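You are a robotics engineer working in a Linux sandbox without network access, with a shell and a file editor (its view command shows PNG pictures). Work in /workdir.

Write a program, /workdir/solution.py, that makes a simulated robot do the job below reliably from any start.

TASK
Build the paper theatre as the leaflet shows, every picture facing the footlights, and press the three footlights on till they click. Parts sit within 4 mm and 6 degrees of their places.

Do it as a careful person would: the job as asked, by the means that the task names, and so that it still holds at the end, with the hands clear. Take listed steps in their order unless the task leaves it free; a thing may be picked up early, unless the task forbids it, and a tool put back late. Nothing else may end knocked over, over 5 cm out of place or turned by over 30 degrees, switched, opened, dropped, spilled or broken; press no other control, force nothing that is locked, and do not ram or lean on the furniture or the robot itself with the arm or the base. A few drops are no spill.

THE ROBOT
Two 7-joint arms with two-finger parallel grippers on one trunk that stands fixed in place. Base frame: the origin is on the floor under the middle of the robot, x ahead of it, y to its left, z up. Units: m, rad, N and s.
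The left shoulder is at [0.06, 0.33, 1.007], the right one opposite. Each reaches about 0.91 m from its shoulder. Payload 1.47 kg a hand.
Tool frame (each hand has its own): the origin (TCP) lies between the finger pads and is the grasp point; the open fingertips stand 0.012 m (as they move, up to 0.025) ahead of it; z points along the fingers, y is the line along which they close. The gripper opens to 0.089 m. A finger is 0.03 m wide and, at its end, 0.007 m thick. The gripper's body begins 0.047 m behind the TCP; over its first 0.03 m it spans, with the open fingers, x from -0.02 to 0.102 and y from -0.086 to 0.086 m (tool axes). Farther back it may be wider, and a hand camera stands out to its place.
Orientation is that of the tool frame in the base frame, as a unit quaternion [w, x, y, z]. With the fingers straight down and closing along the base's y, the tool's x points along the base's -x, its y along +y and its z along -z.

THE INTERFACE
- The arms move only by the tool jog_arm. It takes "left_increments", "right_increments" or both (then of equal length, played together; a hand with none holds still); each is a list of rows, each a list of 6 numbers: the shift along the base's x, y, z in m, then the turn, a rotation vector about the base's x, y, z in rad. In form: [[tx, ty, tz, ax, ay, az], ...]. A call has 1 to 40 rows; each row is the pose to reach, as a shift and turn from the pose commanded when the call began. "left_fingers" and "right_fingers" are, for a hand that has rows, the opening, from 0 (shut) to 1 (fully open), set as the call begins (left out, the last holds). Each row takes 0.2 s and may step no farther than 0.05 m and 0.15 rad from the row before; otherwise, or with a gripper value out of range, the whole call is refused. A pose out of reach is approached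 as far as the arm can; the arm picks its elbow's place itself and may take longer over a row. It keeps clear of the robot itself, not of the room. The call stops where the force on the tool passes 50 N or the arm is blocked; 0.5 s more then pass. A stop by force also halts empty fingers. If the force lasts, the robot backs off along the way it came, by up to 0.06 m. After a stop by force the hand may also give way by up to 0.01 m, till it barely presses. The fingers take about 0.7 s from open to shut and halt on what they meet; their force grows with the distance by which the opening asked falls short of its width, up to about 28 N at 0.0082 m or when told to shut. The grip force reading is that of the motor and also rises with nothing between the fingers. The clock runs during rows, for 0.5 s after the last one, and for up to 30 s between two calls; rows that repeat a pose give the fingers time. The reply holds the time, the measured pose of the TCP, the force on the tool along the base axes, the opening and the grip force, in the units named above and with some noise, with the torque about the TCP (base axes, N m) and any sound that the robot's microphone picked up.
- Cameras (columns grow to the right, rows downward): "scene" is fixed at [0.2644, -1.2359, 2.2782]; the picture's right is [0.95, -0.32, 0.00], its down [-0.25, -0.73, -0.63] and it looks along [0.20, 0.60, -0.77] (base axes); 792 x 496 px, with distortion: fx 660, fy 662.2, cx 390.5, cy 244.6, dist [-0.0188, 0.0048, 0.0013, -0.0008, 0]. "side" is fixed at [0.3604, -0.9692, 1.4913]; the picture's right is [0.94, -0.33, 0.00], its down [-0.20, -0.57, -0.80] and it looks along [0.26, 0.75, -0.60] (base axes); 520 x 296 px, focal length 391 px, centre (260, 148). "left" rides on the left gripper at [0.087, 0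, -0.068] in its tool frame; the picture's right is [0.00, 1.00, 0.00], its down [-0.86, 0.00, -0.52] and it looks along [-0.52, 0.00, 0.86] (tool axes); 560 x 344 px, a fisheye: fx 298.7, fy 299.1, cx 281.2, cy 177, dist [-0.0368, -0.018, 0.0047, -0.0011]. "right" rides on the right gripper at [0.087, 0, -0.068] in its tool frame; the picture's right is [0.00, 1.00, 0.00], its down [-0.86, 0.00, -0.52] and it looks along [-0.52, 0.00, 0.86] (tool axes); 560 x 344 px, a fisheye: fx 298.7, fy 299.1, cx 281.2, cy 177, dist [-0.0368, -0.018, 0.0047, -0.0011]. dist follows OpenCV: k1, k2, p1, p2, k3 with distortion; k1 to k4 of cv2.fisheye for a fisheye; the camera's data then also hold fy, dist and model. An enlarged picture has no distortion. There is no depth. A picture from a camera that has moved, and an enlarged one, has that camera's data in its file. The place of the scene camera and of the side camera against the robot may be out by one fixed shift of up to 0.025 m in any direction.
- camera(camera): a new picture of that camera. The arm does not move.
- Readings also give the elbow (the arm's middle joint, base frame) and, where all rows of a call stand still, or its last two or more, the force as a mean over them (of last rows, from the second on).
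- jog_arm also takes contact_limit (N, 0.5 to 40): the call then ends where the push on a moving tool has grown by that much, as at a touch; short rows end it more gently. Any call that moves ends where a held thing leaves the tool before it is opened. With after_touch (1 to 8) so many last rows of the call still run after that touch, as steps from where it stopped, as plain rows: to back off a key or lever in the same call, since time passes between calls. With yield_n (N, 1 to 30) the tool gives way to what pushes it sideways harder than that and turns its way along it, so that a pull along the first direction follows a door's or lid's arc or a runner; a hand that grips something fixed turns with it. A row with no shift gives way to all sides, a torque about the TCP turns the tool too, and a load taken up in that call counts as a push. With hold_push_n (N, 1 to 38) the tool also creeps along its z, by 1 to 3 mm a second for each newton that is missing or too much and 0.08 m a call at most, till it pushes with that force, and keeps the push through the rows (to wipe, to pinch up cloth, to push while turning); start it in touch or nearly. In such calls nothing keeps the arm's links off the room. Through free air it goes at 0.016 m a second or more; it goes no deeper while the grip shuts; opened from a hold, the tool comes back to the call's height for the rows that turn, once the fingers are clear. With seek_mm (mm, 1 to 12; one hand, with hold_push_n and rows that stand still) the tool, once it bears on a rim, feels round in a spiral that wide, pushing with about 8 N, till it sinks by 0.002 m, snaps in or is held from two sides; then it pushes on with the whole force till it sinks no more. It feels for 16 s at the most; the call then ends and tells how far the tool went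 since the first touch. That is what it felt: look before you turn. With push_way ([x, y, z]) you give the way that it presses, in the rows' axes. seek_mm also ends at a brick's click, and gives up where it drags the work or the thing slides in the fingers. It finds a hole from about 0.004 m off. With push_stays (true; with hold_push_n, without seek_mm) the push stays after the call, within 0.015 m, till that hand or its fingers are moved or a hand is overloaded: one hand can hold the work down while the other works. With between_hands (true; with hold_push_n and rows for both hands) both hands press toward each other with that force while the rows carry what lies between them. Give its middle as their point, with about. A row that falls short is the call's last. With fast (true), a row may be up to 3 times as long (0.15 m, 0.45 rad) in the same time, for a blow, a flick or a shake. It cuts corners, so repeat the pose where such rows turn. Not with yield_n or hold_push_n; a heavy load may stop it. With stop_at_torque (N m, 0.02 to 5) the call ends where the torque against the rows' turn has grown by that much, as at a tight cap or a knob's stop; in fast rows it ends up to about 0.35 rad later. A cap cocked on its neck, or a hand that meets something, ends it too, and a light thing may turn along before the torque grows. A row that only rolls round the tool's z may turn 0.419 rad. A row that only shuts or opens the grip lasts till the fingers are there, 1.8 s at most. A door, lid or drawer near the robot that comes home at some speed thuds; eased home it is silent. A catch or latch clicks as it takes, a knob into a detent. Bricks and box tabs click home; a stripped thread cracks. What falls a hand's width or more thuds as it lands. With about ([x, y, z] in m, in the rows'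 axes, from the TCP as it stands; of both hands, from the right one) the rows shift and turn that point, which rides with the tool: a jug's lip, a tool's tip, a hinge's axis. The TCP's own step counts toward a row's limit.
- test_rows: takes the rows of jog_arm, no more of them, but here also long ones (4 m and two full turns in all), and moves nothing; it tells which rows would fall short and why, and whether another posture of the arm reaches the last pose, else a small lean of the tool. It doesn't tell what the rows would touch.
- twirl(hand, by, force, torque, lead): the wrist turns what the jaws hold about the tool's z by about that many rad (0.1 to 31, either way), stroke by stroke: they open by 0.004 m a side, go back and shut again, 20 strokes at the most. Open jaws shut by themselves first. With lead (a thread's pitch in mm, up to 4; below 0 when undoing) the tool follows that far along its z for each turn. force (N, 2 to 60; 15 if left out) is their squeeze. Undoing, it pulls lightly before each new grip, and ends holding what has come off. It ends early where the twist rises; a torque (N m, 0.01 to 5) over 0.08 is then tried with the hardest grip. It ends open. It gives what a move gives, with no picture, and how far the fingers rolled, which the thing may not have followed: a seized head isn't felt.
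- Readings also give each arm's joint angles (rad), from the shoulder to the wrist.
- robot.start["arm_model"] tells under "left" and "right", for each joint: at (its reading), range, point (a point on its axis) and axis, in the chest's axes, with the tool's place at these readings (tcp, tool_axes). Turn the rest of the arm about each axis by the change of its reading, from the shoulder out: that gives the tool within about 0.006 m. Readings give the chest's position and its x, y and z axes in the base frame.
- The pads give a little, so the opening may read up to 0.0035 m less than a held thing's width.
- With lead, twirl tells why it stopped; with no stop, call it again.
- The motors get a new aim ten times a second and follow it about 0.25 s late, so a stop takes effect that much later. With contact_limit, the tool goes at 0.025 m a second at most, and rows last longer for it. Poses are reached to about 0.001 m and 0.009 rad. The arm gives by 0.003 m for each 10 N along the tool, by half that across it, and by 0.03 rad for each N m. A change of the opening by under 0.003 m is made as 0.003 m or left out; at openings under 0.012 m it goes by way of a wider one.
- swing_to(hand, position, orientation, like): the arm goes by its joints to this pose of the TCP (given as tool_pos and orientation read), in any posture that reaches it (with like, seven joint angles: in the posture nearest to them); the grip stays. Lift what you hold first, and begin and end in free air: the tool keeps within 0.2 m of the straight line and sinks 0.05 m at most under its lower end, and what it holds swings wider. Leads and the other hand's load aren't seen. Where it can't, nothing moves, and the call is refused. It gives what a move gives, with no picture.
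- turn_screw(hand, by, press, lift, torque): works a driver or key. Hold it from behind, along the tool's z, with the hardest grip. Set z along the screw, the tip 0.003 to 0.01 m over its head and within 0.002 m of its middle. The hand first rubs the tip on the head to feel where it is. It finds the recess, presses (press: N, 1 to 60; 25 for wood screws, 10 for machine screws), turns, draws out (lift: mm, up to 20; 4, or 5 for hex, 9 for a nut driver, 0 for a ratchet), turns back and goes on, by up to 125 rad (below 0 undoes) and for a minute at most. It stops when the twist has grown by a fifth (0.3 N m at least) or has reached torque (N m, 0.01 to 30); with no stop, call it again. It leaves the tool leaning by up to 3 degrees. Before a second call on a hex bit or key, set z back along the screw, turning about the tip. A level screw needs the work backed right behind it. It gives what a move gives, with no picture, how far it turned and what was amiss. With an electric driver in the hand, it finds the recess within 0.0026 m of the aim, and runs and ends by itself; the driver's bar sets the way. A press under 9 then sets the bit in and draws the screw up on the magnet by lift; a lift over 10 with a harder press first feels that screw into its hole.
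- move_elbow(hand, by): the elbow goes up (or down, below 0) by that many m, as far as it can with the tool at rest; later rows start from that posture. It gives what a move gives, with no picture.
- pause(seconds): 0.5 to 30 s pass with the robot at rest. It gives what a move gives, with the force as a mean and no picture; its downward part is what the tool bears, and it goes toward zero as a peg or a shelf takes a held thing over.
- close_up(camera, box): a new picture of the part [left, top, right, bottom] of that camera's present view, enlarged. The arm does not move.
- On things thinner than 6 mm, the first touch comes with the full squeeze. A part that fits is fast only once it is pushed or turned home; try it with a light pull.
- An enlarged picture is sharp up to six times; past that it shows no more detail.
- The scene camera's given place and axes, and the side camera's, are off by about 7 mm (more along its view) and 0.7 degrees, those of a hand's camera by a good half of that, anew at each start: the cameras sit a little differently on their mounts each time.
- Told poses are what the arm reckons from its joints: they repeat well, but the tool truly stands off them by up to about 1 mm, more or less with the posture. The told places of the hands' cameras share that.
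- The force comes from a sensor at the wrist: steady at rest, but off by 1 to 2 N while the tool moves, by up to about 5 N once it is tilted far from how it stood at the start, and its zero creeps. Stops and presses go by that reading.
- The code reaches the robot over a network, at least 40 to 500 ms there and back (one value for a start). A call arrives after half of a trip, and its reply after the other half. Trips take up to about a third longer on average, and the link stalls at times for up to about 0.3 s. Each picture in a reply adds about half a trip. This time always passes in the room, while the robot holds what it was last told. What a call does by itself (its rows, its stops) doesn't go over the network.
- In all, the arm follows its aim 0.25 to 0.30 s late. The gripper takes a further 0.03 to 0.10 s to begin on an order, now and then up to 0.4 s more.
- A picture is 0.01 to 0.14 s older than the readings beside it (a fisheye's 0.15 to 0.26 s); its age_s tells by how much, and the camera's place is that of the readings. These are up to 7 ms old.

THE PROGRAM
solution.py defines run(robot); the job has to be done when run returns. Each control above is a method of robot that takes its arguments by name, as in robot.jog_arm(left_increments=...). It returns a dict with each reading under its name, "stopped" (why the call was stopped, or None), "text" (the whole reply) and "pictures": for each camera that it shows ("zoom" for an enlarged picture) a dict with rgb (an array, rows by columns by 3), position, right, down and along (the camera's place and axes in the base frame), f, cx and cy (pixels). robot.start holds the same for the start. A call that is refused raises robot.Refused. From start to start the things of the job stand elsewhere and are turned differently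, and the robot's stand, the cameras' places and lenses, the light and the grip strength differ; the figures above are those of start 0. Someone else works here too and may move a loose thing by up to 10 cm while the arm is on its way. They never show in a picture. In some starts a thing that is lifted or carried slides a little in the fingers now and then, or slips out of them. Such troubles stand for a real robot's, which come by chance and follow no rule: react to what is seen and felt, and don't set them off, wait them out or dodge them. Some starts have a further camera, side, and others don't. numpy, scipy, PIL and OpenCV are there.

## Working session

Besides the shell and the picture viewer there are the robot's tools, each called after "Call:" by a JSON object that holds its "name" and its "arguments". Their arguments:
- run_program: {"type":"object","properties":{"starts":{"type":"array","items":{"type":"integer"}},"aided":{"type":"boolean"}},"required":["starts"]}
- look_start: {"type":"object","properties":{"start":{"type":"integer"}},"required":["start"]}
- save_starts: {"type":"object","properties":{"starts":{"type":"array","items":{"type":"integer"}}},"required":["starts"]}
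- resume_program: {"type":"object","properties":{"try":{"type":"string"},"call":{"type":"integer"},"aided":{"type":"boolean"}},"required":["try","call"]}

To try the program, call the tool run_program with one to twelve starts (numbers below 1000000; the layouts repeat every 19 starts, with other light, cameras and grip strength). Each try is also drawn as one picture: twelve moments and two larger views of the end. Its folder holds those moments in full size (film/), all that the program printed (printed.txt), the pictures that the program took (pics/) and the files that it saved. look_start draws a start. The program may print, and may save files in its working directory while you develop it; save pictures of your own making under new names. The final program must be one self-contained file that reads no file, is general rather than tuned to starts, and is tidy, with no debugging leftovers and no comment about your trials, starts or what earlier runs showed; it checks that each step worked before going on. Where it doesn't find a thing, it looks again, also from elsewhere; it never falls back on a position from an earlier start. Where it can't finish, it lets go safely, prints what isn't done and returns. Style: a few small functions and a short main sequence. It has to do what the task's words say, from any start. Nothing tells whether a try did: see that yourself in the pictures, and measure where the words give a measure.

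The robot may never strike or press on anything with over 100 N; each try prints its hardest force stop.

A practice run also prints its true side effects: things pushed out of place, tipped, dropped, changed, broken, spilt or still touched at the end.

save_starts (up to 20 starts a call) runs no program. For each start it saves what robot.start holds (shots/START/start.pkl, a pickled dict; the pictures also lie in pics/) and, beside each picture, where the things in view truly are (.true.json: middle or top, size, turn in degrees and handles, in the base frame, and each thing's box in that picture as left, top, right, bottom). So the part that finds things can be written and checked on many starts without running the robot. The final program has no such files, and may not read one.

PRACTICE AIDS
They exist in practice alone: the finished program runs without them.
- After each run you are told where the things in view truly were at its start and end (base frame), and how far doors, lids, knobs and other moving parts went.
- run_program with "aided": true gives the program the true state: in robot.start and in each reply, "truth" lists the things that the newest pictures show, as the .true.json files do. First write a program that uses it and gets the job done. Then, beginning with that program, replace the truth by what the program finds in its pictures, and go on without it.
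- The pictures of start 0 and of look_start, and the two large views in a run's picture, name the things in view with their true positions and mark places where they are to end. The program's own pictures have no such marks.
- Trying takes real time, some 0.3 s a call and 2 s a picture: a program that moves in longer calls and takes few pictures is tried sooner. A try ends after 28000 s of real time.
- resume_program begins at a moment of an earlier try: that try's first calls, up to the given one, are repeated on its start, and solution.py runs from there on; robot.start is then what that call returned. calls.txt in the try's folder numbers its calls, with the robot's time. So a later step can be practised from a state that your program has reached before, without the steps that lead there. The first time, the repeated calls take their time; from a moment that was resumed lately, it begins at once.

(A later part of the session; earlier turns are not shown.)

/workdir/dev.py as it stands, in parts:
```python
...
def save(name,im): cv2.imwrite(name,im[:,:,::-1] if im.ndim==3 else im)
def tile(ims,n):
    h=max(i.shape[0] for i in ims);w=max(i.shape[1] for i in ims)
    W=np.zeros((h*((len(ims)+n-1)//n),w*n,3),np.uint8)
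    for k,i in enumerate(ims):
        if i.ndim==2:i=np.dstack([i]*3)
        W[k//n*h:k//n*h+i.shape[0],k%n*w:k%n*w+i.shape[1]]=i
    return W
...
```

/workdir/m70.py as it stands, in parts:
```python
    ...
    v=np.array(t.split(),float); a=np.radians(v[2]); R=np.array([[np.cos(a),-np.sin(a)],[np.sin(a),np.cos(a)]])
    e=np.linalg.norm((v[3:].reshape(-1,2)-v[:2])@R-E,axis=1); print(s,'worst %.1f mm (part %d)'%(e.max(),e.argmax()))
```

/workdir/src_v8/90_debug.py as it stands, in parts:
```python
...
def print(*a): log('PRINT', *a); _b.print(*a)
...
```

View /workdir/v/a.png

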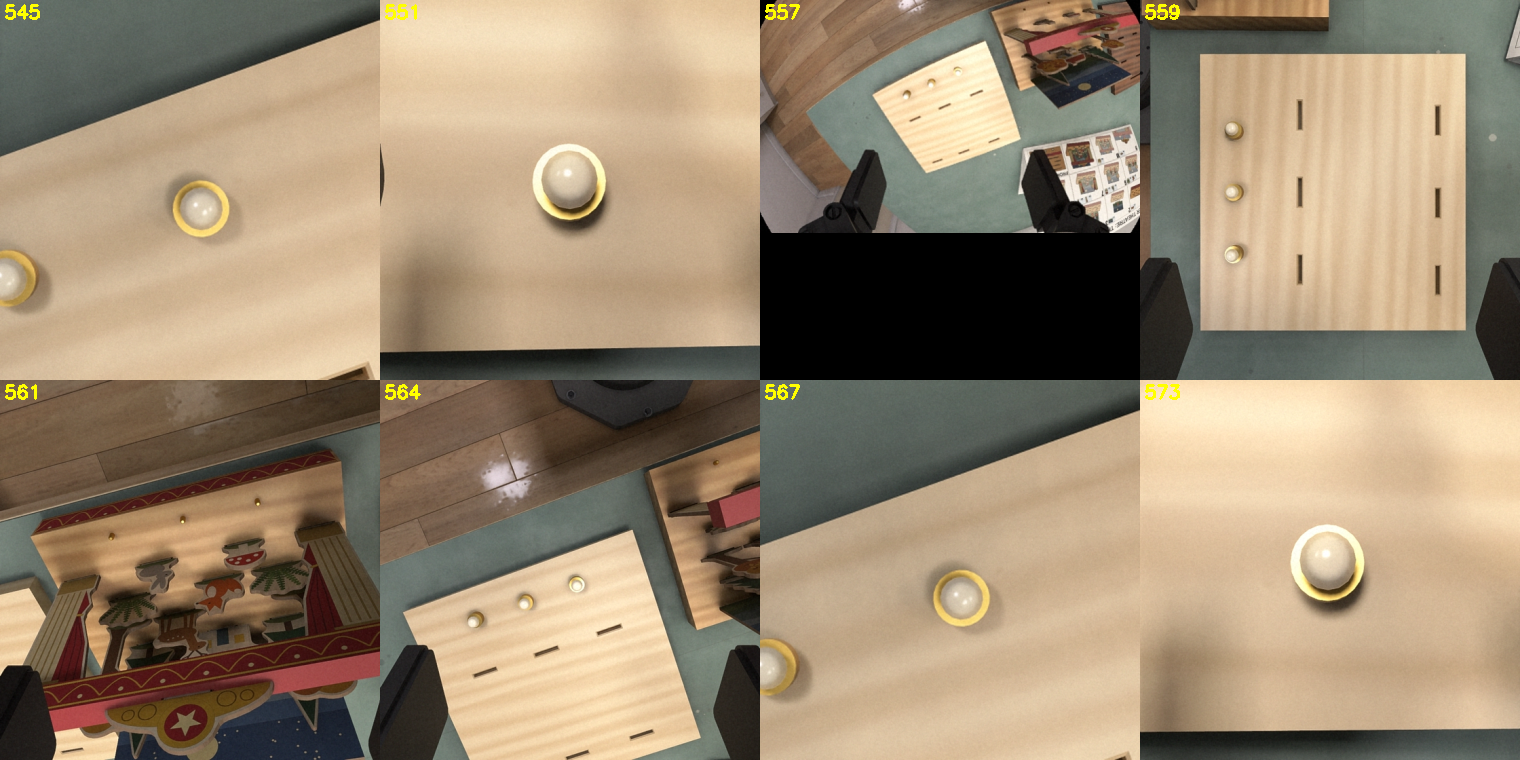

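```bash
cd /workdir && cmp solution.py runs/076_start321/solution.py && echo "solution.py is the file that ran"; python3 - <<'E'
import numpy as np,glob,cv2
from dev import tile,save
D={313:"600 -59 -90 668 -59 643 0 641 -120 642 -55 616 11 615 -129 615 -84 590 1 589 -119 590 -45 564 -20 564 -89 565 28 563 -146 563 -59",
314:"538 -192 -87 606 -189 578 -130 583 -251 580 -186 551 -122 557 -261 555 -217 525 -132 531 -253 528 -179 500 -156 504 -224 498 -107 506 -280 502 -192",
315:"557 -41 -91 625 -41 600 19 599 -101 599 -36 574 29 573 -110 573 -66 548 20 547 -101 548 -27 522 -2 521 -71 522 47 520 -126 521 -39",
316:"590 -90 -93 658 -93 635 -32 629 -152 633 -87 610 -21 603 -160 605 -115 583 -29 577 -149 581 -75 556 -50 553 -118 558 -2 550 -175 554 -88",
317:"542 -194 -90 610 -194 584 -133 585 -254 584 -188 557 -124 557 -264 558 -219 531 -134 533 -254 532 -180 506 -157 506 -225 505 -107 507 -281 506 -195",
318:"546 -92 -90 614 -93 588 -32 588 -153 588 -88 563 -22 562 -162 562 -118 536 -32 536 -152 537 -79 510 -54 510 -123 511 -6 510 -179 510 -92",
319:"598 -94 -92 666 -98 643 -37 637 -156 640 -91 617 -26 611 -164 613 -120 590 -34 585 -154 589 -80 564 -55 561 -123 565 -6 558 -179 562 -94",
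320:"535 -51 -90 603 -51 577 9 577 -111 577 -45 551 18 551 -120 551 -76 525 9 525 -111 525 -37 499 -13 499 -81 499 35 499 -137 500 -50"}
E=np.array([(0,68),(-60,42),(60,42),(-5,42),(-69.3,16),(69.3,16),(25.3,16),(-60,-10),(60,-10),(-14,-10),(-38,-36),(30,-36),(-86.5,-36),(86.5,-36),(0,-36)])
ims=[]
def add(f,t):
    im=cv2.imread(f)[:,:,::-1]; k=320/max(im.shape[:2]); im=cv2.resize(im,None,fx=k,fy=k,interpolation=cv2.INTER_AREA).copy(); cv2.putText(im,t,(4,18),0,0.6,(255,255,0),2); ims.append(im)
for s,t in D.items():
    v=np.array(t.split(),float); a=np.radians(v[2]); R=np.array([[np.cos(a),-np.sin(a)],[np.sin(a),np.cos(a)]])
    print(s,'worst %.1f mm'%np.linalg.norm((v[3:].reshape(-1,2)-v[:2])@R-E,axis=1).max())
    add(max(glob.glob(f'runs/076_start{s}/pics/*_zoom.png'),key=lambda f:int(f.split('/')[-1].split('_')[0])),str(s))
add('runs/076_start321/pics/1061_zoom.png','321')
save('v/b.png',tile(ims,5))
E
```

```text
solution.py is the file that ran
313 worst 1.4 mm
314 worst 1.9 mm
315 worst 1.4 mm
316 worst 1.2 mm
317 worst 1.2 mm
318 worst 1.4 mm
319 worst 1.8 mm
320 worst 1.4 mm
```

View /workdir/v/b.png

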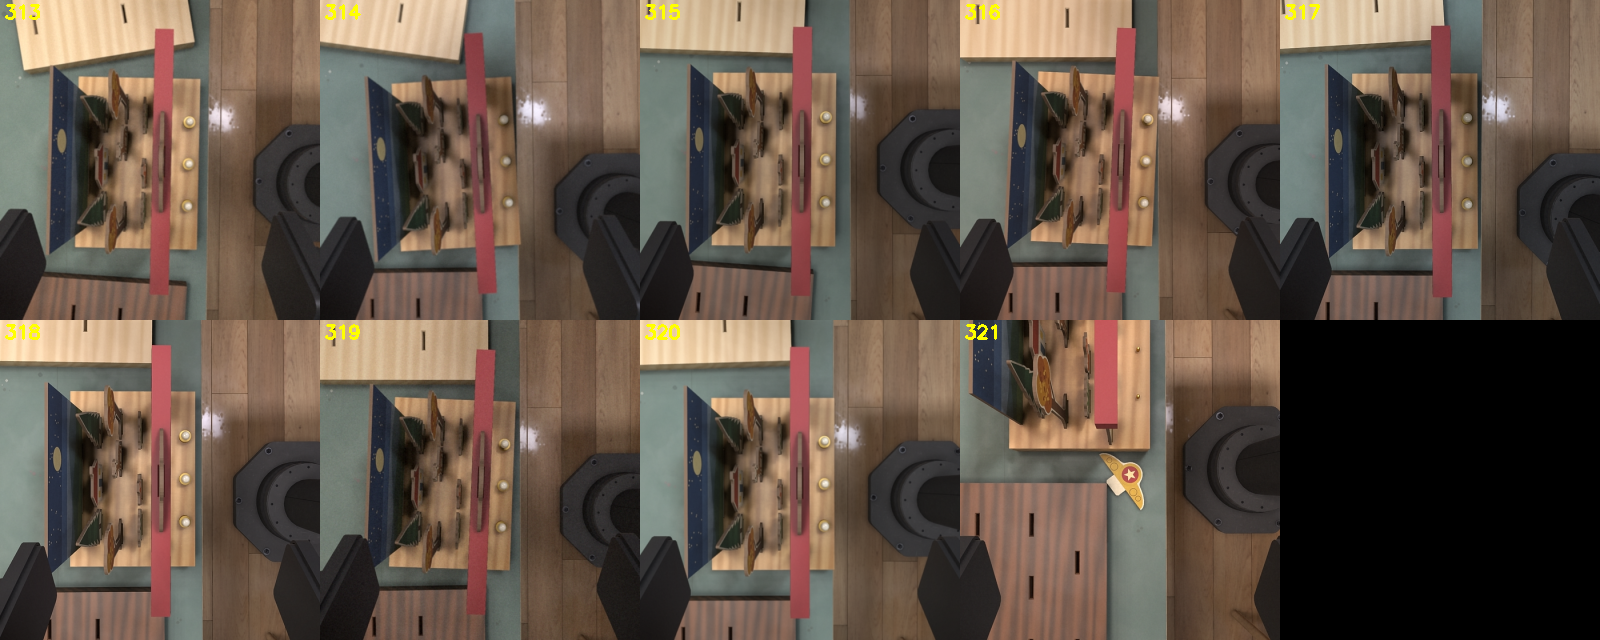

